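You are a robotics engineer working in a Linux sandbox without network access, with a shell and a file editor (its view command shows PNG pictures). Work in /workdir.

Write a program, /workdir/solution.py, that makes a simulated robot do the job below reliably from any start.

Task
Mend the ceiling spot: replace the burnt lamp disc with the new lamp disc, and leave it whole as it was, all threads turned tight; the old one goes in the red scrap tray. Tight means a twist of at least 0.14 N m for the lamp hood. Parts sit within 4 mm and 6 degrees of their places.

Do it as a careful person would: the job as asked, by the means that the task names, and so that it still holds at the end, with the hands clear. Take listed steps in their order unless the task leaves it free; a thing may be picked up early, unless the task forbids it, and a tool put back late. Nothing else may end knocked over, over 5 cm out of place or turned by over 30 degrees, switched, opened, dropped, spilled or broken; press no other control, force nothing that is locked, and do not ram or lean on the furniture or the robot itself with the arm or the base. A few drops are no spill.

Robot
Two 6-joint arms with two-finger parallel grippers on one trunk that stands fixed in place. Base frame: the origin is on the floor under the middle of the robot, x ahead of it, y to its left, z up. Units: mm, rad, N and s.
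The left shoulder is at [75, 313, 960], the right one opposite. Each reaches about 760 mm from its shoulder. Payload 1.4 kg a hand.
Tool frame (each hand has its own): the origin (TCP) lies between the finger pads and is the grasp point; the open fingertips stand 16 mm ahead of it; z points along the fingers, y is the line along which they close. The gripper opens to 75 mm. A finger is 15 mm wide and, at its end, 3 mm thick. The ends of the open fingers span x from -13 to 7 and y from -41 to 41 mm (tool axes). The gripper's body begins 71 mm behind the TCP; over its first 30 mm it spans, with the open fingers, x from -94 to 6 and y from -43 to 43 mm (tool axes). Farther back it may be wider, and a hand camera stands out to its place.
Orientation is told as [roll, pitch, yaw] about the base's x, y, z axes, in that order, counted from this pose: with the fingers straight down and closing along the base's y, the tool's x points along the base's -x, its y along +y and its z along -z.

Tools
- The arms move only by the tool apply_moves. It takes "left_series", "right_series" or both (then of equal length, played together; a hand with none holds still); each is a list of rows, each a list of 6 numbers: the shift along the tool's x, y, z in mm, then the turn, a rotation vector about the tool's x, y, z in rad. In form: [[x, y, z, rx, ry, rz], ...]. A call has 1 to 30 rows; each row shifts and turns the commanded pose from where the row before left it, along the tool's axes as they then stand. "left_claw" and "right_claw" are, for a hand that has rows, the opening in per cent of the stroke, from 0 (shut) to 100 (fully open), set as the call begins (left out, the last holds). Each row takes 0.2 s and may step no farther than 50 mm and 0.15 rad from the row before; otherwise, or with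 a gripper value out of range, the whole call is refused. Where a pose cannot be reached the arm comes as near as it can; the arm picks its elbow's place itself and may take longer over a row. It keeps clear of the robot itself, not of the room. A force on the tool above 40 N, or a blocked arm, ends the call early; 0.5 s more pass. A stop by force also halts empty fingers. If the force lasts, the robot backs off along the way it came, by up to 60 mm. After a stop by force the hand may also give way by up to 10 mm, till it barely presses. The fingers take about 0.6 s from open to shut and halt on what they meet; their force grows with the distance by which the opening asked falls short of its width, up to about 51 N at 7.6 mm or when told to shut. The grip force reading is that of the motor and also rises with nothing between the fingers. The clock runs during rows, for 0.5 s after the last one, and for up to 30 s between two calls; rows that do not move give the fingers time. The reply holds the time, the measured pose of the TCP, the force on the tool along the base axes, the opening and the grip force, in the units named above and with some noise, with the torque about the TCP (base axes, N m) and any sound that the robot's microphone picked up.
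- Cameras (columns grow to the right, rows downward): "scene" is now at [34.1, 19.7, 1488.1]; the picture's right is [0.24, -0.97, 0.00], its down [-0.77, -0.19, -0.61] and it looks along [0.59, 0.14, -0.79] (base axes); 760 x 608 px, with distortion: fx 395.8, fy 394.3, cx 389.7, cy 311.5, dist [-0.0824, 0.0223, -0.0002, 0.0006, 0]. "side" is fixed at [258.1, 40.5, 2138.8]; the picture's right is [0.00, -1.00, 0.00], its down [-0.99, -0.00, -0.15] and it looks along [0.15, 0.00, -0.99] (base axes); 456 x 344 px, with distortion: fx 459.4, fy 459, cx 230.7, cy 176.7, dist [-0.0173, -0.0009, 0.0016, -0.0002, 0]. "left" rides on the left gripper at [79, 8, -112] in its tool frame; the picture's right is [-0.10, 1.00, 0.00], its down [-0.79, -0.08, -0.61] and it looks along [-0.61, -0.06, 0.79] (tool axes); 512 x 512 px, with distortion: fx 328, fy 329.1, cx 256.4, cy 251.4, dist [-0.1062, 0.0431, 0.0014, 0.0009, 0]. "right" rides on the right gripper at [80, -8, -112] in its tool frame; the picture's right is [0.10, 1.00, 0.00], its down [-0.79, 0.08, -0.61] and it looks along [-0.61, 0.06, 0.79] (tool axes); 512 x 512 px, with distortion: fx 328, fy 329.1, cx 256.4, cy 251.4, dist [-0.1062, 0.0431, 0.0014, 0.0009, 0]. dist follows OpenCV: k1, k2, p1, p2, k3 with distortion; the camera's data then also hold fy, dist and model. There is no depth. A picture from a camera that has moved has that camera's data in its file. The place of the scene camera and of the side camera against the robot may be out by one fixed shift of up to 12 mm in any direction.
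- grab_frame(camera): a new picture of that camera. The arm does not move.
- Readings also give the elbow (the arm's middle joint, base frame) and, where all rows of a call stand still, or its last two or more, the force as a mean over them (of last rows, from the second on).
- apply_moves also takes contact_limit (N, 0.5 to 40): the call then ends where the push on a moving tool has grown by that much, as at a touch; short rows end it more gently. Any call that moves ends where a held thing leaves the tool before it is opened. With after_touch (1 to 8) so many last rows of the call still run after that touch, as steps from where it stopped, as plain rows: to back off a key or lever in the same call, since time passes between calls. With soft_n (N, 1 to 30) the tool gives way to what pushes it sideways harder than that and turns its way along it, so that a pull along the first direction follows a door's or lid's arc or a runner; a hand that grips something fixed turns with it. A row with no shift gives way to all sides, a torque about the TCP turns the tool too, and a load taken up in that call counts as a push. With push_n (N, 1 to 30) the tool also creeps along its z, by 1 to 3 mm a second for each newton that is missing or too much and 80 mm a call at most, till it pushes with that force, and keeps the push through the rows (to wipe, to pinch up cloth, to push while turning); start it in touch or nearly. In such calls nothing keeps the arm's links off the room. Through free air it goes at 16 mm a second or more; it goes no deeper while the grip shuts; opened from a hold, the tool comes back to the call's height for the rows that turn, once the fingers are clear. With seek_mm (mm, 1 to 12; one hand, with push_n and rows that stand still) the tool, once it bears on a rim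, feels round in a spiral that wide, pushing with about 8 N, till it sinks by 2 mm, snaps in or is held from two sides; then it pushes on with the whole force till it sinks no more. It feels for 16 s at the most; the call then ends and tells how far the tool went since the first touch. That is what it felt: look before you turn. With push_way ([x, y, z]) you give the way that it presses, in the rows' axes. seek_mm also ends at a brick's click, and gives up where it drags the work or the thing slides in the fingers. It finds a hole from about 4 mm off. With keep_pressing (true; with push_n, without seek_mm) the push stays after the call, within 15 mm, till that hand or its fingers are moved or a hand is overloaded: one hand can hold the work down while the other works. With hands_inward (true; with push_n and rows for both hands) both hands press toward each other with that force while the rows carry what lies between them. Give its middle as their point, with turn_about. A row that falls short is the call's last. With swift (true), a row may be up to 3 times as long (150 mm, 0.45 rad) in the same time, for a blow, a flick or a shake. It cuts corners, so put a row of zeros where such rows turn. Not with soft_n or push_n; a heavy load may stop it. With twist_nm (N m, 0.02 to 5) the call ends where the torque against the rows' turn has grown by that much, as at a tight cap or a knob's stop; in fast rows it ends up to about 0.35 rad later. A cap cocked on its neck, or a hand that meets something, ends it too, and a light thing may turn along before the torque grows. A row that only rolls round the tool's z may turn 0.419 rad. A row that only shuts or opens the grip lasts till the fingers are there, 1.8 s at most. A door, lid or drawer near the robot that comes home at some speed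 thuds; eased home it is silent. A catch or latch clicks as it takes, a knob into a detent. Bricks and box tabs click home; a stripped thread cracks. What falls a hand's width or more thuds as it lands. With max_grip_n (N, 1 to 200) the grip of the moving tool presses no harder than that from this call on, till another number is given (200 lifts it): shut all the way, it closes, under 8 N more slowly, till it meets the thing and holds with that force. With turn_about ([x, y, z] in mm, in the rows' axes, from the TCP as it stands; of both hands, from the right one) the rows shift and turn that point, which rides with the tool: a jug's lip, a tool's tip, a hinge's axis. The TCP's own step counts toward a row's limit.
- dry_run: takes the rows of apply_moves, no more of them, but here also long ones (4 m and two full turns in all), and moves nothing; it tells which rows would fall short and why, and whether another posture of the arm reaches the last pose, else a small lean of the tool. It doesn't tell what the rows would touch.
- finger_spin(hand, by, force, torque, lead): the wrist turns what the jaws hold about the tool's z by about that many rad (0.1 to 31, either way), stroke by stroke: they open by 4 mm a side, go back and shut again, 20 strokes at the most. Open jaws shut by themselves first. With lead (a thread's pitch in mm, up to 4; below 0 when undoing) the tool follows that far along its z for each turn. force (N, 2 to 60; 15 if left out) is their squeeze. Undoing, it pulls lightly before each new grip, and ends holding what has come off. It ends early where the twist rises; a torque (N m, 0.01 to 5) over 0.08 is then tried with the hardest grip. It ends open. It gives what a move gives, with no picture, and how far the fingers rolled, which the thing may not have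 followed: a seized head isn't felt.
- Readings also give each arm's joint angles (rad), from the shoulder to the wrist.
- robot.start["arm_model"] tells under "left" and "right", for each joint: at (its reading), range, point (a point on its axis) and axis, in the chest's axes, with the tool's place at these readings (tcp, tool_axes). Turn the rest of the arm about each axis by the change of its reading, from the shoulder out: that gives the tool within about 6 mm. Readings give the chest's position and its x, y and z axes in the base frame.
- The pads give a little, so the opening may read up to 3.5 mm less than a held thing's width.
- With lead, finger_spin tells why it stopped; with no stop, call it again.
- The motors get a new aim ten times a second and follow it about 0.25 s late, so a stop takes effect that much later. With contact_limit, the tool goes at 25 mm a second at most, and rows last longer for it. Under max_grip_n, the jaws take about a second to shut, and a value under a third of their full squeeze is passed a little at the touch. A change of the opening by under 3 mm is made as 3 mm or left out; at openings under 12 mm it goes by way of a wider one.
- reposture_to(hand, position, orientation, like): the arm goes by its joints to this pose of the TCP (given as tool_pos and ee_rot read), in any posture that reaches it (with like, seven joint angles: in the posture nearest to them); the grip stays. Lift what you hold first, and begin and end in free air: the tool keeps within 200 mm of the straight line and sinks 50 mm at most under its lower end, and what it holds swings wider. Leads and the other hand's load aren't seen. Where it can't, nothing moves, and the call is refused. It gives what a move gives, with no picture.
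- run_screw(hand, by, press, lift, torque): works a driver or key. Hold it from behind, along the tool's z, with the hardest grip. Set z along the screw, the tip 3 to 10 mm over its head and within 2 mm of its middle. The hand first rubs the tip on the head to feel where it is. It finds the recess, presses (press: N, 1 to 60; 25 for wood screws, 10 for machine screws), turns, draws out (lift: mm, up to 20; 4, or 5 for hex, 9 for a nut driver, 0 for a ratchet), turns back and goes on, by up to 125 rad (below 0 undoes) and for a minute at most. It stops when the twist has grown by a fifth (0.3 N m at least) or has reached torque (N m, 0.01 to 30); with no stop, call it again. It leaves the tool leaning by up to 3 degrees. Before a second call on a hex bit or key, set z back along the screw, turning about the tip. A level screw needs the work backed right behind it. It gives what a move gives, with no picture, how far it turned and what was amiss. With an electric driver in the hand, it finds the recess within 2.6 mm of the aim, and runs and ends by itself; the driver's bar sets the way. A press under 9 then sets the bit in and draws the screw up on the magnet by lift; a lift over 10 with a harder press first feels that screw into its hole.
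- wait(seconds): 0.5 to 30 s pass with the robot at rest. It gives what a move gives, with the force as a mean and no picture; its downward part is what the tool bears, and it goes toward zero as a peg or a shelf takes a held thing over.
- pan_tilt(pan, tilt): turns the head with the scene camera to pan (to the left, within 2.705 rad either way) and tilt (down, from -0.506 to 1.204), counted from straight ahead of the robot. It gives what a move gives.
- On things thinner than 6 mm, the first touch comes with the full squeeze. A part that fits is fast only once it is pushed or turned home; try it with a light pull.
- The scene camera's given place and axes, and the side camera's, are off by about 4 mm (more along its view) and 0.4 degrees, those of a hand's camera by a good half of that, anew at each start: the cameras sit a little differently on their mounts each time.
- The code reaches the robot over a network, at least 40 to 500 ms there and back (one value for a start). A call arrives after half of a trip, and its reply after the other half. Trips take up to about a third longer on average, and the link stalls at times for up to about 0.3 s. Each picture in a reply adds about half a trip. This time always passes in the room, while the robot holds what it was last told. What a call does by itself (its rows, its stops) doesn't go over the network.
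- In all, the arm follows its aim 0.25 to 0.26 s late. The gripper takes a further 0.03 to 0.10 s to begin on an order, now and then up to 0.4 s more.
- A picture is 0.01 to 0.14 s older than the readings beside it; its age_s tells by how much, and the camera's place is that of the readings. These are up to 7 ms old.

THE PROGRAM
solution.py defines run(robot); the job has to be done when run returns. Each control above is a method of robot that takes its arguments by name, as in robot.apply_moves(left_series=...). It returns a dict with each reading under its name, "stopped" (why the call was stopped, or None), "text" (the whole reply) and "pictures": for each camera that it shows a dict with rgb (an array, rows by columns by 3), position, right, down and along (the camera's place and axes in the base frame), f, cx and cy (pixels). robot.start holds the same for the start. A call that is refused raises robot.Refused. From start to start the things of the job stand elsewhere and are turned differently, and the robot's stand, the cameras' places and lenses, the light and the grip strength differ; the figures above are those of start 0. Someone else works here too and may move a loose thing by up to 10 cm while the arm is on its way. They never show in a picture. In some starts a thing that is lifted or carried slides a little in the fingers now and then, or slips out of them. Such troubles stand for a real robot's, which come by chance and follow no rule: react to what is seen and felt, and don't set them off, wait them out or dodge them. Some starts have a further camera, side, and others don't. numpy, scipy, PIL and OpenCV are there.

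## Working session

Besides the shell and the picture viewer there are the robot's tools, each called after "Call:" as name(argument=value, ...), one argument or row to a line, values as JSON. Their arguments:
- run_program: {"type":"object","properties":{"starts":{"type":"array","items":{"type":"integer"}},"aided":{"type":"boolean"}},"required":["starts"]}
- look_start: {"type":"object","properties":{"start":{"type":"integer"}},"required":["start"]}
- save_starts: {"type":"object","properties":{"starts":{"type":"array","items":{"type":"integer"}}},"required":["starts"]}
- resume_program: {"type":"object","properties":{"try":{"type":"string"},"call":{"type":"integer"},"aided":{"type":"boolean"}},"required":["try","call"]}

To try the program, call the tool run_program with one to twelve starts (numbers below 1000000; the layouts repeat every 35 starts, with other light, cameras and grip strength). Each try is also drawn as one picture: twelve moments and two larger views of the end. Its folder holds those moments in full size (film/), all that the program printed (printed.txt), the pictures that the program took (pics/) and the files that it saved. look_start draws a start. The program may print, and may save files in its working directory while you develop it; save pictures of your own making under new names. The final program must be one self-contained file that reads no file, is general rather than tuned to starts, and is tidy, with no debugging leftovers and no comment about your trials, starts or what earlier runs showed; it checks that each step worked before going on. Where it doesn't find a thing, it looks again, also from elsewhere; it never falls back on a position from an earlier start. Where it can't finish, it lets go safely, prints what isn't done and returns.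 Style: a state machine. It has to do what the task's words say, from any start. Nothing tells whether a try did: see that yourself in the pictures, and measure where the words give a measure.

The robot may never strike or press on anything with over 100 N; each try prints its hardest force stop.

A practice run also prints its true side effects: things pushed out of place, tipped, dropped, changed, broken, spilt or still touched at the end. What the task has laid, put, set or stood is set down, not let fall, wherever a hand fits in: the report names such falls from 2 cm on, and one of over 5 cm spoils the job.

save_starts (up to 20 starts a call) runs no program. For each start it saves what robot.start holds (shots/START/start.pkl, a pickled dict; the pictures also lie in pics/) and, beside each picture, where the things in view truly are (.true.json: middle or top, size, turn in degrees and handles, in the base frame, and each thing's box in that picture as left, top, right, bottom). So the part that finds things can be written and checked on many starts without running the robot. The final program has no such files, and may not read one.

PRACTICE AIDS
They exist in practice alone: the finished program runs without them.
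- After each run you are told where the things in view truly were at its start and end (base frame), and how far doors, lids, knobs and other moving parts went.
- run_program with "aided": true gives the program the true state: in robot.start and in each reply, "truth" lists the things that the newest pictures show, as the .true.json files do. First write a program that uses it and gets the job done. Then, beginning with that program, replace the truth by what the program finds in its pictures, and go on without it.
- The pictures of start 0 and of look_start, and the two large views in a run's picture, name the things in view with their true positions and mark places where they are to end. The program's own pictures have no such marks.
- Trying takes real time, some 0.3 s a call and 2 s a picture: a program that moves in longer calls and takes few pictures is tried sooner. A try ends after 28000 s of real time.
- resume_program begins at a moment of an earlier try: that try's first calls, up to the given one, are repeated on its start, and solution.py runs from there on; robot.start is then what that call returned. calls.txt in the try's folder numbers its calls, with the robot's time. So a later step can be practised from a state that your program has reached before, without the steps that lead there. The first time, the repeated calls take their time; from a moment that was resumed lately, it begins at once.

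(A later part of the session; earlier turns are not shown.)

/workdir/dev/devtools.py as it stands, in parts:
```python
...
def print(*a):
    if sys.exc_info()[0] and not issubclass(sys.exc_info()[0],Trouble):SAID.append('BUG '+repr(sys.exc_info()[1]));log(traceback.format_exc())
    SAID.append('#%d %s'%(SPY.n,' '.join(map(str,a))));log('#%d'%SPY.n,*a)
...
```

```bash
cd /workdir/runs/057_start120; sed -n '195,260p' calls.txt | tr '\n' ';'; echo; ls pics | tr '\n' ' '; python3 -c "
from PIL import Image
ims=[Image.open('film/'+n) for n in ['05_295s.png','06_392s.png','07_498s.png','08_521s.png']]
w,h=ims[0].size
print(w,h)
o=Image.new('RGB',(2*w,2*h))
for i,m in enumerate(ims): o.paste(m,((i%2)*w,(i//2)*h))
o.save('/tmp/v120.png')"
```

```text
195 427.5 s grab_frame;196 429.6 s apply_moves;197 430.0 s grab_frame;198 432.5 s apply_moves;199 436.8 s apply_moves;200 437.2 s grab_frame;201 440.4 s apply_moves;202 440.8 s grab_frame;203 442.9 s apply_moves;204 443.3 s grab_frame;205 445.5 s apply_moves;206 445.8 s grab_frame;207 447.6 s apply_moves;208 447.9 s grab_frame;209 449.8 s apply_moves;210 450.2 s grab_frame;211 452.9 s apply_moves;212 455.6 s apply_moves;213 456.0 s grab_frame;214 460.4 s apply_moves;215 461.7 s pan_tilt;216 462.2 s grab_frame;217 468.5 s apply_moves;218 468.9 s grab_frame;219 471.7 s apply_moves;220 472.1 s grab_frame;221 474.2 s apply_moves;222 474.6 s grab_frame;223 477.0 s apply_moves;224 477.4 s grab_frame;225 480.1 s apply_moves;226 481.8 s apply_moves;227 483.3 s apply_moves;228 486.2 s apply_moves;229 490.4 s apply_moves;230 491.8 s pan_tilt;231 492.2 s grab_frame;232 494.8 s pan_tilt;233 495.1 s grab_frame;234 497.5 s pan_tilt;235 497.9 s grab_frame;236 503.1 s apply_moves;237 503.5 s grab_frame;238 513.1 s apply_moves;239 514.8 s pan_tilt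;240 515.2 s grab_frame;241 517.6 s pan_tilt;242 518.0 s grab_frame;243 520.5 s pan_tilt;244 521.0 s grab_frame;245 525.8 s apply_moves;246 526.3 s grab_frame;247 531.4 s apply_moves;248 531.7 s grab_frame;249 544.5 s apply_moves;250 550.1 s apply_moves;251 550.5 s grab_frame;252 553.3 s apply_moves;253 553.6 s grab_frame;254 555.8 s apply_moves;255 556.1 s grab_frame;256 558.2 s apply_moves;257 558.6 s grab_frame;258 561.5 s apply_moves;259 566.0 s apply_moves;260 566.4 s grab_frame;
000_left.json 000_left.png 000_right.json 000_right.png 000_scene.json 000_scene.png 000_side.json 000_side.png 005_scene.json 005_scene.png 008_left.json 008_left.png 010_left.json 010_left.png 013_left.json 013_left.png 015_left.json 015_left.png 018_left.json 018_left.png 020_left.json 020_left.png 023_left.json 023_left.png 025_left.json 025_left.png 028_left.json 028_left.png 032_scene.json 032_scene.png 035_left.json 035_left.png 037_left.json 037_left.png 040_left.json 040_left.png 042_left.json 042_left.png 053_left.json 053_left.png 061_left.json 061_left.png 069_left.json 069_left.png 077_left.json 077_left.png 085_left.json 085_left.png 092_left.json 092_left.png 100_left.json 100_left.png 111_scene.json 111_scene.png 113_left.json 113_left.png 115_left.json 115_left.png 117_left.json 117_left.png 120_left.json 120_left.png 122_left.json 122_left.png 126_left.json 126_left.png 134_scene.json 134_scene.png 136_left.json 136_left.png 138_left.json 138_left.png 140_left.json 140_left.png 143_left.json 143_left.png 145_left.json 145_left.png 148_left.json 148_left.png 156_scene.json 156_scene.png 158_right.json 158_right.png 160_right.json 160_right.png 162_right.json 162_right.png 165_right.json 165_right.png 167_right.json 167_right.png 169_right.json 169_right.png 171_right.json 171_right.png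 173_right.json 173_right.png 176_right.json 176_right.png 178_right.json 178_right.png 180_right.json 180_right.png 182_right.json 182_right.png 185_right.json 185_right.png 192_right.json 192_right.png 195_scene.json 195_scene.png 197_left.json 197_left.png 199_left.json 199_left.png 201_left.json 201_left.png 203_left.json 203_left.png 207_left.json 207_left.png 209_left.json 209_left.png 211_left.json 211_left.png 213_left.json 213_left.png 215_left.json 215_left.png 217_left.json 217_left.png 220_left.json 220_left.png 224_scene.json 224_scene.png 226_left.json 226_left.png 228_left.json 228_left.png 230_left.json 230_left.png 232_left.json 232_left.png 235_left.json 235_left.png 238_left.json 238_left.png 240_left.json 240_left.png 242_left.json 242_left.png 244_left.json 244_left.png 246_left.json 246_left.png 249_left.json 249_left.png 252_scene.json 252_scene.png 254_left.json 254_left.png 256_left.json 256_left.png 258_left.json 258_left.png 260_left.json 260_left.png 268_scene.json 268_scene.png 270_scene.json 270_scene.png 272_scene.json 272_scene.png 274_left.json 274_left.png 277_scene.json 277_scene.png 279_scene.json 279_scene.png 281_scene.json 281_scene.png 283_right.json 283_right.png 285_right.json 285_right.png 289_left.json 289_left.png 291_left.json 291_left.png 293_left.json 293_left.png 295_left.json 295_left.png 298_left.json 298_left.png 300_left.json 300_left.png 302_left.json 302_left.png 304_left.json 304_left.png 306_left.json 306_left.png 309_left.json 309_left.png 311_left.json 311_left.png 313_left.json 313_left.png 315_left.json 315_left.png 318_left.json 318_left.png 321_scene.json 321_scene.png 323_left.json 323_left.png 325_left.json 325_left.png 327_left.json 327_left.png 329_left.json 329_left.png 336_left.json 336_left.png 342_left.json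 342_left.png 349_left.json 349_left.png 355_left.json 355_left.png 362_left.json 362_left.png 368_left.json 368_left.png 381_left.json 381_left.png 395_left.json 395_left.png 399_scene.json 399_scene.png 640 400
```

View /tmp/v120.png

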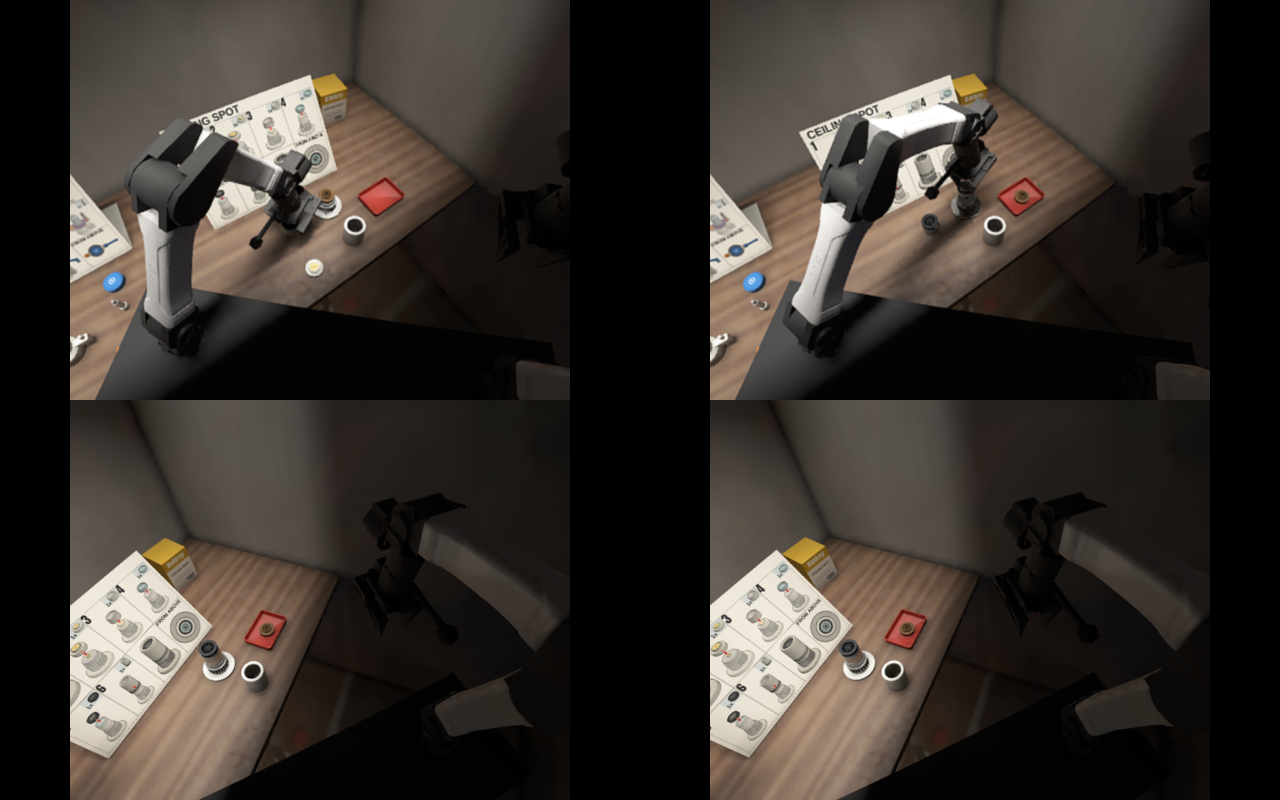

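```bash
cd /workdir/runs/057_start120; python3 -c "
from PIL import Image, ImageDraw
names=['246_left','249_left','252_scene','254_left','258_left','260_left','268_scene','274_left','283_right','289_left','291_left','295_left']
o=Image.new('RGB',(4*400,3*400))
for i,n in enumerate(names):
    m=Image.open('pics/'+n+'.png').convert('RGB'); m.thumbnail((400,400)); ImageDraw.Draw(m).text((4,4),n,fill=(255,255,0)); o.paste(m,((i%4)*400,(i//4)*400))
o.save('/tmp/v120b.png')"
```

```text
(no output)
```

View /tmp/v120b.png

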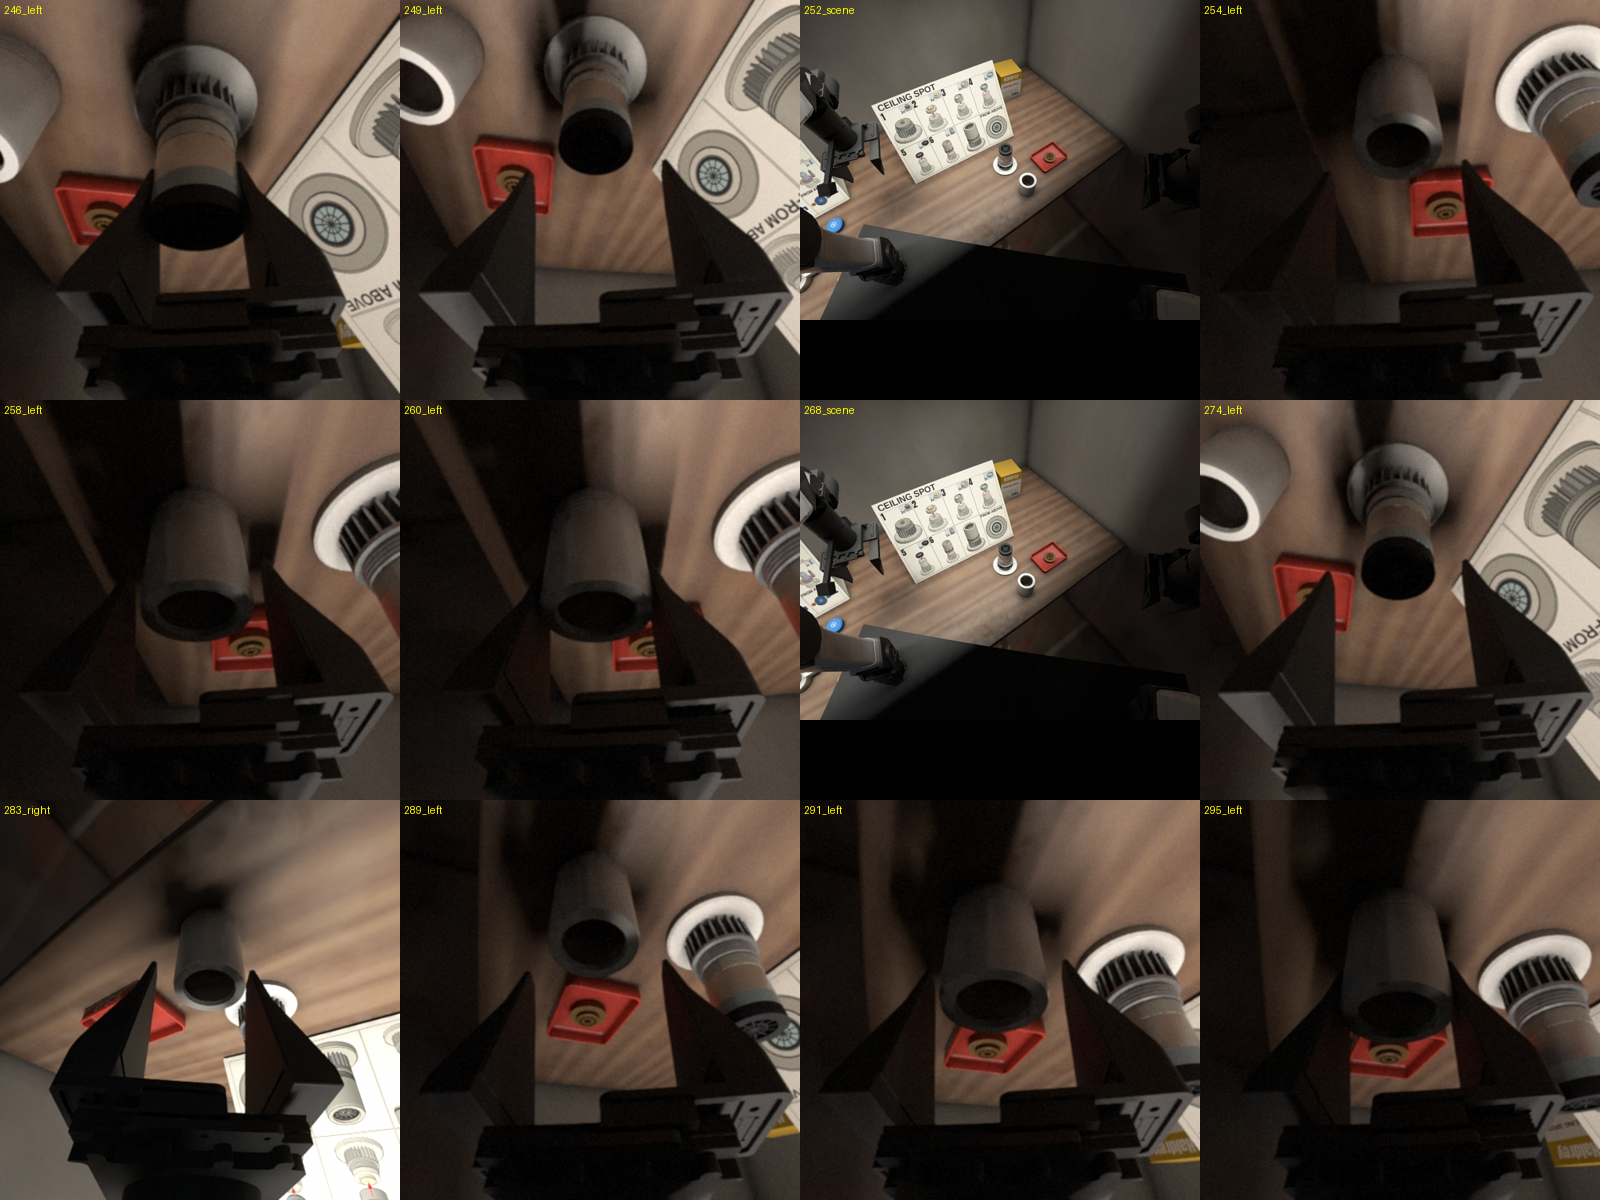

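Call:
run_program(
  starts=[129,130,131,132,133,134,135,136,137,138,139,140],
)

```text
start 129: the program ran to its end; ended at 644 s after 357 calls; force stops 0; side effects: none; picture: runs/058_start129/film.png
truly, at the start (base frame, mm): spot lamp base middle [460.0, 140.0, 769.0], turned -58.0 degrees; new lamp disc middle [323.0, 23.0, 749.0], turned -21.0 degrees; louvre middle [460.0, 140.0, 841.0], turned -58.0 degrees; lamp hood middle [460.0, 140.0, 817.0], turned -58.0 degrees; red scrap tray top [545.0, -148.0, 744.0], turned -45.0 degrees; leaflet middle [604.0, 303.0, 873.0], turned -43.0 degrees; scrap tray middle [545.0, -148.0, 751.0], turned -45.0 degrees; press top middle [162.0, 530.0, 750.0], turned -45.0 degrees
truly, at the end (base frame, mm): spot lamp base middle [461.0, 140.0, 769.0], turned -60.0 degrees; new lamp disc middle [462.0, 140.0, 801.0], turned 1.0 degrees; louvre middle [462.0, 140.0, 841.0], turned -60.0 degrees; lamp hood middle [461.0, 140.0, 817.0], turned 51.0 degrees; burnt lamp disc middle [550.0, -152.0, 753.0], turned -99.0 degrees; red scrap tray top [545.0, -148.0, 744.0], turned -45.0 degrees; press top middle [162.0, 530.0, 750.0], turned -45.0 degrees; pump body middle [-13.0, 550.0, 769.0], turned -45.0 degrees; leaflet middle [183.0, 749.0, 873.0], turned -45.0 degrees; leaflet middle [604.0, 303.0, 873.0], turned -43.0 degrees; scrap tray middle [545.0, -148.0, 751.0], turned -45.0 degrees
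Trouble in take_off: the fingers do not settle round the burnt disc
Done: the new disc is in, the hood is tight and the burnt disc lies in the tray.

start 130: the program ran to its end; ended at 630 s after 355 calls; force stops 0; side effects: none; picture: runs/058_start130/film.png
truly, at the start (base frame, mm): spot lamp base middle [514.0, 61.0, 769.0], turned 24.0 degrees; new lamp disc middle [408.0, 142.0, 749.0], turned 54.0 degrees; louvre middle [514.0, 61.0, 841.0], turned 24.0 degrees; lamp hood middle [514.0, 61.0, 817.0], turned 24.0 degrees; red scrap tray top [686.0, -78.0, 744.0], turned -45.0 degrees; spout middle [240.0, 450.0, 754.0], turned -5.0 degrees
truly, at the end (base frame, mm): spot lamp base middle [513.0, 63.0, 769.0], turned 27.0 degrees; new lamp disc middle [513.0, 63.0, 801.0], turned 59.0 degrees; louvre middle [513.0, 64.0, 841.0], turned 27.0 degrees; lamp hood middle [513.0, 63.0, 817.0], turned 136.0 degrees; burnt lamp disc middle [691.0, -78.0, 753.0], turned 21.0 degrees; red scrap tray top [686.0, -78.0, 744.0], turned -45.0 degrees; spout middle [240.0, 450.0, 754.0], turned -5.0 degrees; riser pipe middle [251.0, 541.0, 770.0], turned -45.0 degrees; press top middle [304.0, 601.0, 750.0], turned -45.0 degrees; pump body middle [128.0, 621.0, 769.0], turned -45.0 degrees
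Trouble in take_off: a pose is out of the right arm's reach
Done: the new disc is in, the hood is tight and the burnt disc lies in the tray.

start 131: the program ran to its end; ended at 590 s after 323 calls; force stops 0; side effects: none; picture: runs/058_start131/film.png
truly, at the start (base frame, mm): spot lamp base middle [394.0, 99.0, 769.0], turned -9.0 degrees; new lamp disc middle [382.0, 267.0, 749.0], turned -122.0 degrees; frosted lens middle [394.0, 99.0, 830.0], turned -9.0 degrees; louvre middle [394.0, 99.0, 841.0], turned -9.0 degrees; lamp hood middle [394.0, 99.0, 817.0], turned -9.0 degrees; red scrap tray top [509.0, -113.0, 744.0], turned -45.0 degrees; leaflet middle [603.0, 312.0, 873.0], turned -53.0 degrees; scrap tray middle [509.0, -113.0, 751.0], turned -45.0 degrees; riser pipe middle [74.0, 506.0, 770.0], turned -45.0 degrees
truly, at the end (base frame, mm): spot lamp base middle [394.0, 98.0, 769.0], turned -10.0 degrees; new lamp disc middle [394.0, 99.0, 801.0], turned -151.0 degrees; frosted lens middle [396.0, 98.0, 830.0], turned -9.0 degrees; louvre middle [395.0, 99.0, 841.0], turned -7.0 degrees; lamp hood middle [394.0, 98.0, 817.0], turned 111.0 degrees; burnt lamp disc middle [513.0, -112.0, 753.0], turned -22.0 degrees; red scrap tray top [509.0, -113.0, 744.0], turned -45.0 degrees; riser pipe middle [74.0, 506.0, 770.0], turned -45.0 degrees; press top middle [127.0, 566.0, 750.0], turned -45.0 degrees; vent cap middle [-21.0, 460.0, 748.0], turned -45.0 degrees; pump body middle [-49.0, 586.0, 769.0], turned -45.0 degrees; scrap tray middle [509.0, -113.0, 751.0], turned -45.0 degrees; leaflet middle [603.0, 312.0, 873.0], turned -53.0 degrees; leaflet middle [147.0, 784.0, 873.0], turned -45.0 degrees
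Done: the new disc is in, the hood is tight and the burnt disc lies in the tray.

start 132: the program ran to its end; ended at 924 s after 452 calls; force stops 0; side effects: none; picture: runs/058_start132/film.png
truly, at the start (base frame, mm): spot lamp base middle [350.0, 130.0, 769.0], turned 0.0 degrees; new lamp disc middle [274.0, 331.0, 749.0], turned -103.0 degrees; frosted lens middle [350.0, 130.0, 830.0], turned 0.0 degrees; louvre middle [350.0, 130.0, 841.0], turned 0.0 degrees; lamp hood middle [350.0, 130.0, 817.0], turned 0.0 degrees; red scrap tray top [419.0, 260.0, 744.0], turned 124.0 degrees; scrap tray middle [419.0, 260.0, 751.0], turned 124.0 degrees; leaflet middle [581.0, 388.0, 873.0], turned -44.0 degrees; riser pipe middle [74.0, 647.0, 770.0], turned -45.0 degrees
truly, at the end (base frame, mm): spot lamp base middle [351.0, 132.0, 769.0], turned -2.0 degrees; new lamp disc middle [351.0, 132.0, 801.0], turned 169.0 degrees; frosted lens middle [351.0, 132.0, 830.0], turned 40.0 degrees; louvre middle [351.0, 132.0, 841.0], turned 40.0 degrees; lamp hood middle [351.0, 132.0, 817.0], turned 67.0 degrees; burnt lamp disc middle [420.0, 261.0, 753.0], turned 50.0 degrees; red scrap tray top [419.0, 260.0, 744.0], turned 124.0 degrees; scrap tray middle [419.0, 260.0, 751.0], turned 124.0 degrees; leaflet middle [581.0, 388.0, 873.0], turned -44.0 degrees; riser pipe middle [74.0, 647.0, 770.0], turned -45.0 degrees; press top middle [127.0, 707.0, 750.0], turned -45.0 degrees; vent cap middle [-21.0, 601.0, 748.0], turned -45.0 degrees
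Trouble in put_on: the reflector with lens with louvre does not seem to sit well
Trouble in take_off: the louvre is not seen on the base
Trouble in put_on: the left arm was stopped: stopped in row 9 (left hand): the held thing left the tool; the commanded pose is now the measured one
Done: the new disc is in, the hood is tight and the burnt disc lies in the tray.

start 133: the program ran to its end; ended at 569 s after 305 calls; force stops 0; side effects: none; picture: runs/058_start133/film.png
truly, at the start (base frame, mm): spot lamp base middle [463.0, 197.0, 769.0], turned -24.0 degrees; new lamp disc middle [351.0, 269.0, 749.0], turned -58.0 degrees; louvre middle [463.0, 197.0, 841.0], turned -24.0 degrees; lamp hood middle [463.0, 197.0, 817.0], turned -24.0 degrees; red scrap tray top [544.0, -7.0, 744.0], turned -45.0 degrees; leaflet middle [577.0, 429.0, 873.0], turned -30.0 degrees; scrap tray middle [544.0, -7.0, 751.0], turned -45.0 degrees; spout middle [99.0, 521.0, 754.0], turned -5.0 degrees
truly, at the end (base frame, mm): spot lamp base middle [461.0, 200.0, 769.0], turned -26.0 degrees; new lamp disc middle [461.0, 200.0, 801.0], turned -70.0 degrees; louvre middle [461.0, 198.0, 841.0], turned -26.0 degrees; lamp hood middle [461.0, 200.0, 817.0], turned 85.0 degrees; burnt lamp disc middle [552.0, -5.0, 753.0], turned -18.0 degrees; red scrap tray top [544.0, -7.0, 744.0], turned -45.0 degrees; spout middle [99.0, 521.0, 754.0], turned -5.0 degrees; leaflet middle [577.0, 429.0, 873.0], turned -30.0 degrees; vent cap middle [14.0, 566.0, 748.0], turned -45.0 degrees; press top middle [163.0, 672.0, 750.0], turned -45.0 degrees
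Done: the new disc is in, the hood is tight and the burnt disc lies in the tray.

start 134: the program ran to its end; ended at 560 s after 308 calls; force stops 0; side effects: none; picture: runs/058_start134/film.png
truly, at the start (base frame, mm): spot lamp base middle [422.0, 262.0, 769.0], turned -23.0 degrees; new lamp disc middle [302.0, 155.0, 749.0], turned 151.0 degrees; frosted lens middle [422.0, 262.0, 830.0], turned -23.0 degrees; louvre middle [422.0, 262.0, 841.0], turned -23.0 degrees; lamp hood middle [422.0, 262.0, 817.0], turned -23.0 degrees; red scrap tray top [509.0, 28.0, 744.0], turned -45.0 degrees; leaflet middle [574.0, 424.0, 873.0], turned -39.0 degrees; scrap tray middle [509.0, 28.0, 751.0], turned -45.0 degrees; spout middle [64.0, 556.0, 754.0], turned -5.0 degrees; riser pipe middle [74.0, 647.0, 770.0], turned -45.0 degrees
truly, at the end (base frame, mm): spot lamp base middle [421.0, 265.0, 769.0], turned -18.0 degrees; new lamp disc middle [421.0, 265.0, 801.0], turned -176.0 degrees; frosted lens middle [421.0, 265.0, 830.0], turned -20.0 degrees; louvre middle [420.0, 264.0, 841.0], turned -20.0 degrees; lamp hood middle [421.0, 265.0, 817.0], turned 87.0 degrees; burnt lamp disc middle [515.0, 30.0, 753.0], turned -6.0 degrees; red scrap tray top [509.0, 28.0, 744.0], turned -45.0 degrees; spout middle [64.0, 556.0, 754.0], turned -5.0 degrees; leaflet middle [574.0, 424.0, 873.0], turned -39.0 degrees; riser pipe middle [74.0, 647.0, 770.0], turned -45.0 degrees; press top middle [127.0, 707.0, 750.0], turned -45.0 degrees; vent cap middle [-21.0, 601.0, 748.0], turned -45.0 degrees
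Done: the new disc is in, the hood is tight and the burnt disc lies in the tray.

start 135: the program ran to its end; ended at 634 s after 330 calls; force stops 0; side effects: none; picture: runs/058_start135/film.png
truly, at the start (base frame, mm): spot lamp base middle [517.0, -108.0, 769.0], turned -81.0 degrees; new lamp disc middle [291.0, 271.0, 749.0], turned -130.0 degrees; frosted lens middle [517.0, -108.0, 830.0], turned -81.0 degrees; louvre middle [517.0, -108.0, 841.0], turned -81.0 degrees; lamp hood middle [517.0, -108.0, 817.0], turned -81.0 degrees; red scrap tray top [376.0, 67.0, 744.0], turned 56.0 degrees; scrap tray middle [376.0, 67.0, 751.0], turned 56.0 degrees; leaflet middle [594.0, 238.0, 873.0], turned -35.0 degrees
truly, at the end (base frame, mm): spot lamp base middle [507.0, -111.0, 769.0], turned -82.0 degrees; new lamp disc middle [507.0, -111.0, 801.0], turned -168.0 degrees; frosted lens middle [507.0, -111.0, 830.0], turned -71.0 degrees; louvre middle [507.0, -111.0, 841.0], turned -71.0 degrees; lamp hood middle [507.0, -111.0, 817.0], turned 18.0 degrees; burnt lamp disc middle [380.0, 64.0, 753.0], turned -77.0 degrees; red scrap tray top [376.0, 67.0, 744.0], turned 56.0 degrees; press top middle [162.0, 530.0, 750.0], turned -45.0 degrees; pump body middle [-13.0, 550.0, 769.0], turned -45.0 degrees; leaflet middle [183.0, 749.0, 873.0], turned -45.0 degrees; leaflet middle [594.0, 238.0, 873.0], turned -35.0 degrees; scrap tray middle [376.0, 67.0, 751.0], turned 56.0 degrees
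Trouble in take_off: the right arm was stopped: stopped in row 9 (right hand): the held thing left the tool; the commanded pose is now the measured one
Done: the new disc is in, the hood is tight and the burnt disc lies in the tray.

start 136: the program ran to its end; ended at 697 s after 330 calls; force stops 0; side effects: none; picture: runs/058_start136/film.png
truly, at the start (base frame, mm): spot lamp base middle [485.0, 146.0, 769.0], turned -88.0 degrees; new lamp disc middle [337.0, 193.0, 749.0], turned -60.0 degrees; louvre middle [485.0, 146.0, 841.0], turned -88.0 degrees; lamp hood middle [485.0, 146.0, 817.0], turned -88.0 degrees; red scrap tray top [544.0, -7.0, 744.0], turned -45.0 degrees; scrap tray middle [544.0, -7.0, 751.0], turned -45.0 degrees; leaflet middle [631.0, 390.0, 873.0], turned -28.0 degrees; spout middle [99.0, 521.0, 754.0], turned -5.0 degrees
truly, at the end (base frame, mm): spot lamp base middle [483.0, 148.0, 769.0], turned -89.0 degrees; new lamp disc middle [484.0, 148.0, 801.0], turned -50.0 degrees; louvre middle [485.0, 148.0, 841.0], turned -91.0 degrees; lamp hood middle [483.0, 148.0, 817.0], turned 24.0 degrees; burnt lamp disc middle [547.0, -5.0, 753.0], turned -75.0 degrees; red scrap tray top [544.0, -7.0, 744.0], turned -45.0 degrees; spout middle [99.0, 521.0, 754.0], turned -5.0 degrees; press top middle [163.0, 672.0, 750.0], turned -45.0 degrees; vent cap middle [14.0, 566.0, 748.0], turned -45.0 degrees; leaflet middle [631.0, 390.0, 873.0], turned -28.0 degrees
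Trouble in take_off: the left arm was stopped: stopped in row 10 (left hand): the held thing left the tool; the commanded pose is now the measured one
Done: the new disc is in, the hood is tight and the burnt disc lies in the tray.

start 137: the program ran to its end; ended at 674 s after 311 calls; force stops 0; side effects: none; picture: runs/058_start137/film.png
truly, at the start (base frame, mm): spot lamp base middle [534.0, 166.0, 769.0], turned -43.0 degrees; new lamp disc middle [465.0, 329.0, 749.0], turned 133.0 degrees; frosted lens middle [534.0, 166.0, 830.0], turned -43.0 degrees; louvre middle [534.0, 166.0, 841.0], turned -43.0 degrees; lamp hood middle [534.0, 166.0, 817.0], turned -43.0 degrees; red scrap tray top [374.0, 161.0, 744.0], turned 47.0 degrees; scrap tray middle [374.0, 161.0, 751.0], turned 47.0 degrees; spout middle [134.0, 485.0, 754.0], turned -5.0 degrees; leaflet middle [622.0, 413.0, 873.0], turned -46.0 degrees; vent cap middle [49.0, 530.0, 748.0], turned -45.0 degrees; press top middle [198.0, 636.0, 750.0], turned -45.0 degrees
truly, at the end (base frame, mm): spot lamp base middle [540.0, 166.0, 769.0], turned -48.0 degrees; new lamp disc middle [540.0, 167.0, 801.0], turned 106.0 degrees; frosted lens middle [539.0, 167.0, 830.0], turned -49.0 degrees; louvre middle [539.0, 168.0, 841.0], turned -52.0 degrees; lamp hood middle [540.0, 166.0, 817.0], turned 55.0 degrees; burnt lamp disc middle [376.0, 163.0, 753.0], turned -66.0 degrees; red scrap tray top [374.0, 161.0, 744.0], turned 47.0 degrees; spout middle [134.0, 485.0, 754.0], turned -5.0 degrees; vent cap middle [49.0, 530.0, 748.0], turned -45.0 degrees; press top middle [198.0, 636.0, 750.0], turned -45.0 degrees; scrap tray middle [374.0, 161.0, 751.0], turned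 47.0 degrees; leaflet middle [622.0, 413.0, 873.0], turned -46.0 degrees; pump body middle [22.0, 657.0, 769.0], turned -45.0 degrees
Done: the new disc is in, the hood is tight and the burnt disc lies in the tray.

start 138: the program ran to its end; ended at 728 s after 332 calls; force stops 0; side effects: none; picture: runs/058_start138/film.png
truly, at the start (base frame, mm): spot lamp base middle [379.0, 48.0, 769.0], turned -18.0 degrees; new lamp disc middle [317.0, 148.0, 749.0], turned -134.0 degrees; frosted lens middle [379.0, 48.0, 830.0], turned -18.0 degrees; louvre middle [379.0, 48.0, 841.0], turned -18.0 degrees; lamp hood middle [379.0, 48.0, 817.0], turned -18.0 degrees; red scrap tray top [474.0, -78.0, 744.0], turned -45.0 degrees; scrap tray middle [474.0, -78.0, 751.0], turned -45.0 degrees; leaflet middle [519.0, 254.0, 873.0], turned -53.0 degrees
truly, at the end (base frame, mm): spot lamp base middle [380.0, 48.0, 769.0], turned -27.0 degrees; new lamp disc middle [381.0, 48.0, 801.0], turned -141.0 degrees; frosted lens middle [381.0, 48.0, 830.0], turned -45.0 degrees; louvre middle [381.0, 49.0, 841.0], turned -45.0 degrees; lamp hood middle [380.0, 48.0, 817.0], turned 56.0 degrees; burnt lamp disc middle [477.0, -78.0, 753.0], turned -25.0 degrees; red scrap tray top [474.0, -78.0, 744.0], turned -45.0 degrees; leaflet middle [519.0, 254.0, 873.0], turned -53.0 degrees; riser pipe middle [39.0, 541.0, 770.0], turned -45.0 degrees; scrap tray middle [474.0, -78.0, 751.0], turned -45.0 degrees; vent cap middle [-57.0, 495.0, 748.0], turned -45.0 degrees
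Done: the new disc is in, the hood is tight and the burnt disc lies in the tray.

start 139: the program ran to its end; ended at 864 s after 457 calls; force stops 0; side effects: none; picture: runs/058_start139/film.png
truly, at the start (base frame, mm): spot lamp base middle [324.0, 152.0, 769.0], turned -42.0 degrees; new lamp disc middle [463.0, -46.0, 749.0], turned -82.0 degrees; frosted lens middle [324.0, 152.0, 830.0], turned -42.0 degrees; louvre middle [324.0, 152.0, 841.0], turned -42.0 degrees; lamp hood middle [324.0, 152.0, 817.0], turned -42.0 degrees; red scrap tray top [544.0, -148.0, 744.0], turned -45.0 degrees; leaflet middle [574.0, 242.0, 873.0], turned -35.0 degrees; scrap tray middle [544.0, -148.0, 751.0], turned -45.0 degrees; press top middle [163.0, 530.0, 750.0], turned -45.0 degrees
truly, at the end (base frame, mm): spot lamp base middle [324.0, 144.0, 769.0], turned -38.0 degrees; new lamp disc middle [324.0, 145.0, 801.0], turned -30.0 degrees; louvre middle [324.0, 146.0, 841.0], turned -61.0 degrees; lamp hood middle [324.0, 144.0, 817.0], turned 73.0 degrees; burnt lamp disc middle [546.0, -149.0, 753.0], turned -73.0 degrees; red scrap tray top [545.0, -148.0, 744.0], turned -45.0 degrees; press top middle [163.0, 530.0, 750.0], turned -45.0 degrees; pump body middle [-13.0, 550.0, 769.0], turned -45.0 degrees; leaflet middle [565.0, 217.0, 873.0], turned -29.0 degrees; leaflet middle [183.0, 749.0, 873.0], turned -45.0 degrees; scrap tray middle [545.0, -148.0, 751.0], turned -45.0 degrees
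Trouble in put_on: the reflector with lens with louvre is not in the fingers as it should be
Trouble in tighten: the right arm was stopped: out of reach
Trouble in recover: the right arm was stopped: out of reach
Trouble in tighten: the right arm was stopped: out of reach
Done: the new disc is in, the hood is tight and the burnt disc lies in the tray.

start 140: the program ran to its end; ended at 570 s after 323 calls; force stops 0; side effects: none; picture: runs/058_start140/film.png
truly, at the start (base frame, mm): spot lamp base middle [477.0, 114.0, 769.0], turned 32.0 degrees; new lamp disc middle [326.0, 23.0, 749.0], turned 172.0 degrees; louvre middle [477.0, 114.0, 841.0], turned 32.0 degrees; lamp hood middle [477.0, 114.0, 817.0], turned 32.0 degrees; red scrap tray top [545.0, -148.0, 744.0], turned -45.0 degrees; press top middle [162.0, 530.0, 750.0], turned -45.0 degrees; leaflet middle [183.0, 749.0, 873.0], turned -45.0 degrees; pump body middle [-13.0, 550.0, 769.0], turned -45.0 degrees; scrap tray middle [545.0, -148.0, 751.0], turned -45.0 degrees; leaflet middle [586.0, 344.0, 873.0], turned -52.0 degrees; bellows middle [-106.0, 672.0, 776.0], turned -45.0 degrees
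truly, at the end (base frame, mm): spot lamp base middle [476.0, 113.0, 769.0], turned 30.0 degrees; new lamp disc middle [476.0, 113.0, 801.0], turned -171.0 degrees; louvre middle [475.0, 113.0, 841.0], turned 29.0 degrees; lamp hood middle [476.0, 113.0, 817.0], turned 135.0 degrees; burnt lamp disc middle [543.0, -148.0, 753.0], turned 17.0 degrees; red scrap tray top [545.0, -148.0, 744.0], turned -45.0 degrees; press top middle [162.0, 530.0, 750.0], turned -45.0 degrees; leaflet middle [586.0, 344.0, 873.0], turned -52.0 degrees; pump body middle [-13.0, 550.0, 769.0], turned -45.0 degrees; leaflet middle [183.0, 749.0, 873.0], turned -45.0 degrees; scrap tray middle [545.0, -148.0, 751.0], turned -45.0 degrees
Done: the new disc is in, the hood is tight and the burnt disc lies in the tray.
```

View /workdir/runs/058_start139/film.png

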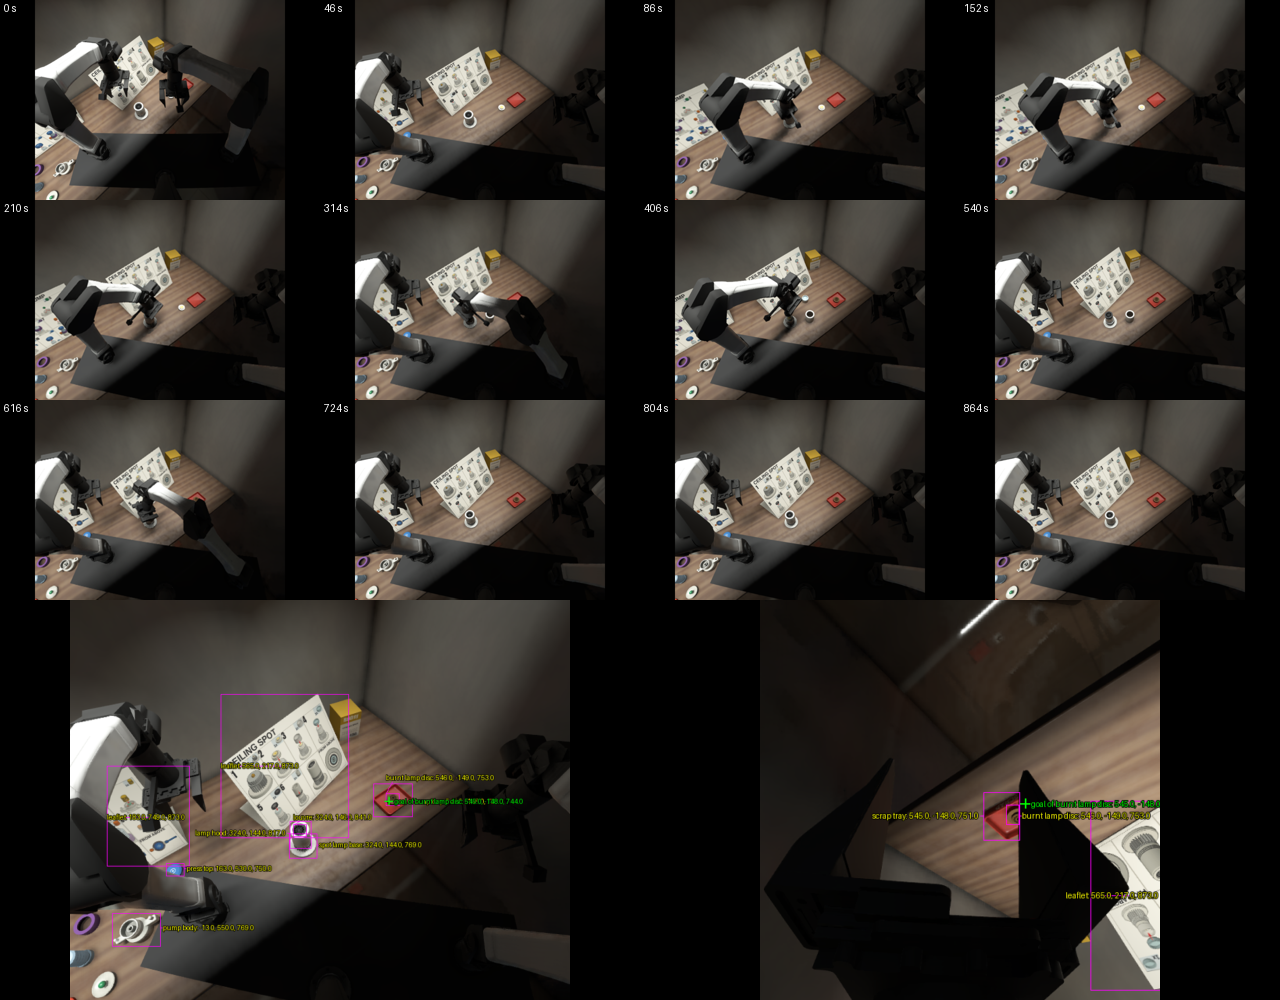

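```bash
cd /workdir; ls dev; ls *.md dev/*.md dev/*.txt 2>/dev/null; grep -n "^class \|^def \|    def " solution.py | sed -n 1,260p
```

```text
a1.py
a2.py
a3.py
a4.py
build.sh
devtools.py
e1.py
e10.py
e11.py
e12.py
e13.py
e14.py
e15.py
e16.py
e17.py
e2.py
e3.py
e4.py
e5.py
e6.py
e7.py
e8.py
e9.py
ed.py
fits.pkl
lg.sh
lib0.py
mont.py
off.sh
old
p1_geom.py
p2_vision.py
p2b_hand.py
p2c_parts.py
p3_arm.py
p4_room.py
p5_plan.py
p6_job.py
post.pkl
rs.sh
sm.sh
t1.py
t2.py
t20.py
t21.py
t22.py
t23.py
t24.py
t25.py
t26.py
t27.py
t28.py
t29.py
t3.py
t30.py
t31.py
t32.py
t33.py
t34.py
t35.py
t36.py
t37.py
t38.py
t39.py
t4.py
t40.py
t41.py
t42.py
t43.py
t44.py
t45.py
t46.py
t47.py
t48.py
t49.py
t5.py
t50.py
t51.py
t52.py
t53.py
t54.py
t55.py
t56.py
t57.py
t58.py
t59.py
t6.py
t60.py
t61.py
t62.py
t63.py
t64.py
t65.py
t66.py
t67.py
t7.py
t8.py
vis0.py
vt.py
x_drop.py
x_early.py
x_probe.py
x_resume.py
x_single.py
x_state.py
21:def unit(v):
25:def rot(v):
29:def rotvec(R):
34:def turn_onto(a, b):
40:def attitude(yaw, lean):
45:def facing(R):
49:def between(R, end_R, share):
56:def heading(yaw):
60:def level(v):
64:def span(a, b):
68:def at_height(p, z):
72:def grid(centre, half_x, half_y, step):
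86:def chain(side, q):
96:def forward(side, q):
101:def jacobian(side, q):
106:def inverse(side, p, R):
127:class Shape:
136:    def __init__(self, rims=(), walls=(), solids=()):
139:    def raised(self, dz):
144:    def covered(self):
148:    def radius(self):
151:    def top(self):
154:    def __add__(self, other):
158:class Body:
165:    def __init__(self, shape, foot, axis=UP, quality=0.0):
169:    def axes(self):
173:    def point(self, height):
176:    def middle(self):
179:    def confirms(self, guess):
183:    def stands(self):
186:    def lies(self):
189:    def girth(self):
193:    def lowest(self):
197:    def highest(self):
200:    def moved(self, shift):
203:    def flipped(self):
206:    def turned(self, turn):
211:    def at_rest(self, floor):
216:    def spread(self, across):
220:    def hides(self, points, eye, grow=0.0):
236:class View:
239:    def __init__(self, picture):
258:    def pixel(self, points):
268:    def ray(self, pixel):
274:    def sample(image, pixels, how=cv2.INTER_LINEAR):
281:    def sees(self, pixels):
284:    def shows(self, points):
292:    def tint(self, points):
297:    def ring(self, body, radius, height):
303:    def usual_tint(self, points):
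306:    def table_tint(self, body):
311:    def is_wood(self, points):
317:    def edge(self, pixels, normals, contrast, how=cv2.INTER_LINEAR):
324:    def outline(self, body, spacing=3.0):
356:    def sweep(self, body, reach):
373:    def offsets(self, points, pixels, normals, contrast, width):
390:    def refine(self, start, prior, spread, widths=(5, 3, 2, 1.5, 1.5)):
414:    def find(self, guess, reach, spread):
421:    def find_widely(self, guess, reach, spread, tilt, slide=0, enough=SURE_FIT):
436:    def search(self, shape, centre, reach, fits, axes=(UP,)):
452:    def edginess(self, body):
459:class Blocks:
462:    def __init__(self, solids, p=np.zeros(3), R=np.eye(3)):
465:    def hides(self, points, eye, grow=0.0):
488:def hand_blocks(p, R, gap):
493:def plate_in(view):
502:def hand_balls(gap):
510:def pad_tip(lean):
515:def grip_pose(point, yaw, lean):
546:class Part:
557:    def __init__(self, name, shape, height, grip, seat, entry, stops=(), width=46.6, weight=0.1):
562:    def headroom(self):
566:    def hover(self):
570:    def grasp(self, body):
577:def piled(pieces, floor):
583:def pile(pieces):
604:class Trouble(Exception):
608:def eased(poses):
616:class Calibration:
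623:    def __init__(self, side, foot=np.zeros(3), across=0.0, height=0.0):
629:    def weight_torque(self, q):
633:    def joint_error(self, q):
636:    def sensitivity(self, q, eye, point):
643:    def observe(self, q, eye, body, shift):
657:class Hold:
660:    def __init__(self, part, body, p, R):
664:    def settle(self, body, p, R):
667:    def body(self, p, R):
670:    def lean(self):
673:    def balls(self):
680:class Arm:
687:    def __init__(self, robot, side):
696:    def read(self, reply):
705:    def joints(self):
708:    def pose(self):
712:    def margin(self, p, R):
717:    def stretch(self, p, R):
721:    def dislike(self, p, R):
725:    def hidden_share(self, p, R, points, bodies):
730:    def clearance(self, balls, p, R):
738:    def forearm(self, p, R):
743:    def bearing(self, point):
747:    def rest(self, out):
751:    def place(self, point):
755:    def local(self, point):
759:    def held(self):
762:    def bringing(self, foot, R):
768:    def balls(self):
773:    def look(self):
783:    def send(self, aims, **options):
803:    def follow(self, poses, press=0.0, touching=False, lean_on=np.zeros(6)):
840:    def learn_friction(self, ran, speed):
852:    def excess_lag(self):
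855:    def route(self, waypoints, step, turn):
864:    def move(self, *waypoints, step=28.0, turn=0.1, touching=False):
867:    def rise(self, height, step=12.0):
871:    def glide(self, point, goal, touching=False, upright=False):
885:    def claw(self, opening):
895:def distance_inside(mask, step):
899:def is_white(view, body, radius, height):
905:def interior(view, body):
909:def paleness(view, body):
914:def envelope(body):
922:def surroundings(view, body):
927:def on_table(view, body):
935:def shown_share(view, body):
940:class Tray:
945:    def __init__(self, view, centre, reach):
963:    def holds_disc(self, view):
964:        def inside(view, body):
973:    def inset(offset, yaw):
978:class Room:
986:    def __init__(self, view, table, known):
1001:    def lookup(self, layer, points):
1006:    def small_things(self):
1012:    def near_table(self, point):
1015:    def clear_of_walls(self, point):
1019:    def clearance(self, balls, p, R, bodies):
1044:class Site:
1050:    def __init__(self, kind, foot, rise, own=None, closing=None, turns=TURNS):
1055:class Planner:
1058:    def __init__(self, room, arms, bodies):
1061:    def others(self, *own):
1064:    def gap(self, arm, p, R, balls, bodies):
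1069:    def strain(self, arm, p, R, balls, bodies):
1075:    def stance(self, arm, part, site, lean):
1094:    def effort(arm, lean):
1097:    def direct(self, part, start, goal):
1108:    def free_sites(self, part, near):
1121:    def carry(self, part, start, goal=None):
1135:    def righting(self, part):
1160:    def resting_place(self, arm):
1171:    def sweep(self, part, site):
1193:    def vantage(self, arm, point, turn, lean, distances=(200, 240, 290, 350)):
1204:    def path(self, arm, goal_p, goal_R):
1224:    def arches(arm, goal_p, goal_R):
1235:    def detours(arm, goal_p, goal_R):
1257:class Job:
1265:    def __init__(self, robot):
1281:    def run(self):
1295:    def survey(self):
1317:    def decide(self):
1336:    def learn_arm(self):
1343:    def inspect(self):
1366:    def search(self):
1386:    def stand_up(self):
1390:    def unscrew(self):
1405:    def take_off(self):
1411:    def scrap(self):
1415:    def put_on(self):
1420:    def tighten(self):
1450:    def finish(self):
1454:    def recover(self):
1474:    def put_aside(self):
1491:    def give_up(self):
1508:    def missing(self):
1513:    def lacks(self, part):
1516:    def anything_missing(self):
1519:    def standing(self):
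1522:    def bodies(self):
1525:    def stack(self, pieces):
1533:    def under(self, part):
1536:    def set_thread(self, angle):
1541:    def thread_at(height):
1544:    def place_spot(self, foot, close=False):
1550:    def place_part(self, part, body):
1556:    def forget(self, part):
1560:    def lose(self, part, view):
1567:    def head_view(self, pose):
1574:    def find_spot(self, view):
1592:    def find_again(self, view, parts):
1603:    def find_anew(self, view, parts, centre, reach):
1617:    def find_near(self, view, centre):
1623:    def find_fallen(self, views, centre):
1639:    def support(self, views, part, guess):
1650:    def looks_like(self, part, view, body):
1659:    def map_room(self):
1662:    def bare_place(self, arm):
1669:    def base_site(self, part):
1674:    def tray_site(self):
1677:    def site_of(self, part):
1682:    def calibrate(self, arm, target, across, height):
1703:    def enlist(self, arm, target):
1707:    def look_at(self, point, distances, turns=(0, 0.7, -0.7)):
1721:    def look_for_missing(self, place):
1730:    def see_base(self, view, pieces, reach):
1737:    def measure(self, view, under, part):
1751:    def see_part(self, arm, part, reach):
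1774:    def see_hold(self, arm):
1790:    def travel(self, arm, pose):
1793:    def park(self, but=None):
1802:    def lift_clear(self, arm):
1811:    def approach(self, arm, part, yaw, lean):
1819:        def pose_over(body, height):
1842:    def carry(self, part, goal):
1857:    def plan_carry(self, part, goal):
1871:    def pick(self, arm, part, yaw, lean):
1900:    def touch_down(arm, foot):
1909:    def let_go(arm, opening, rise):
1914:    def stand(self, arm):
1921:    def stand_holds(self):
1926:    def set_down(self, arm, site, R):
1932:    def tip_over(self, arm, site, R):
1941:    def lay_in_tray(self, arm, site, R):
1954:    def mount(self, arm, R):
1971:    def slip_on(self, arm, R, nudge):
1996:    def reach_hood(self):
2001:    def swing_to(self, sweep, yaw):
2007:    def grip_hood(self, sweep, yaw):
2022:    def firm_press(arm):
2027:    def turn_hood(self, sweep, angle, press, balance=np.zeros(6)):
2039:    def running_twist(readings):
2042:    def feels_tight(self, twists):
2048:    def release_hood(sweep):
2052:    def withdraw(self, sweep):
2057:def run(robot):
```

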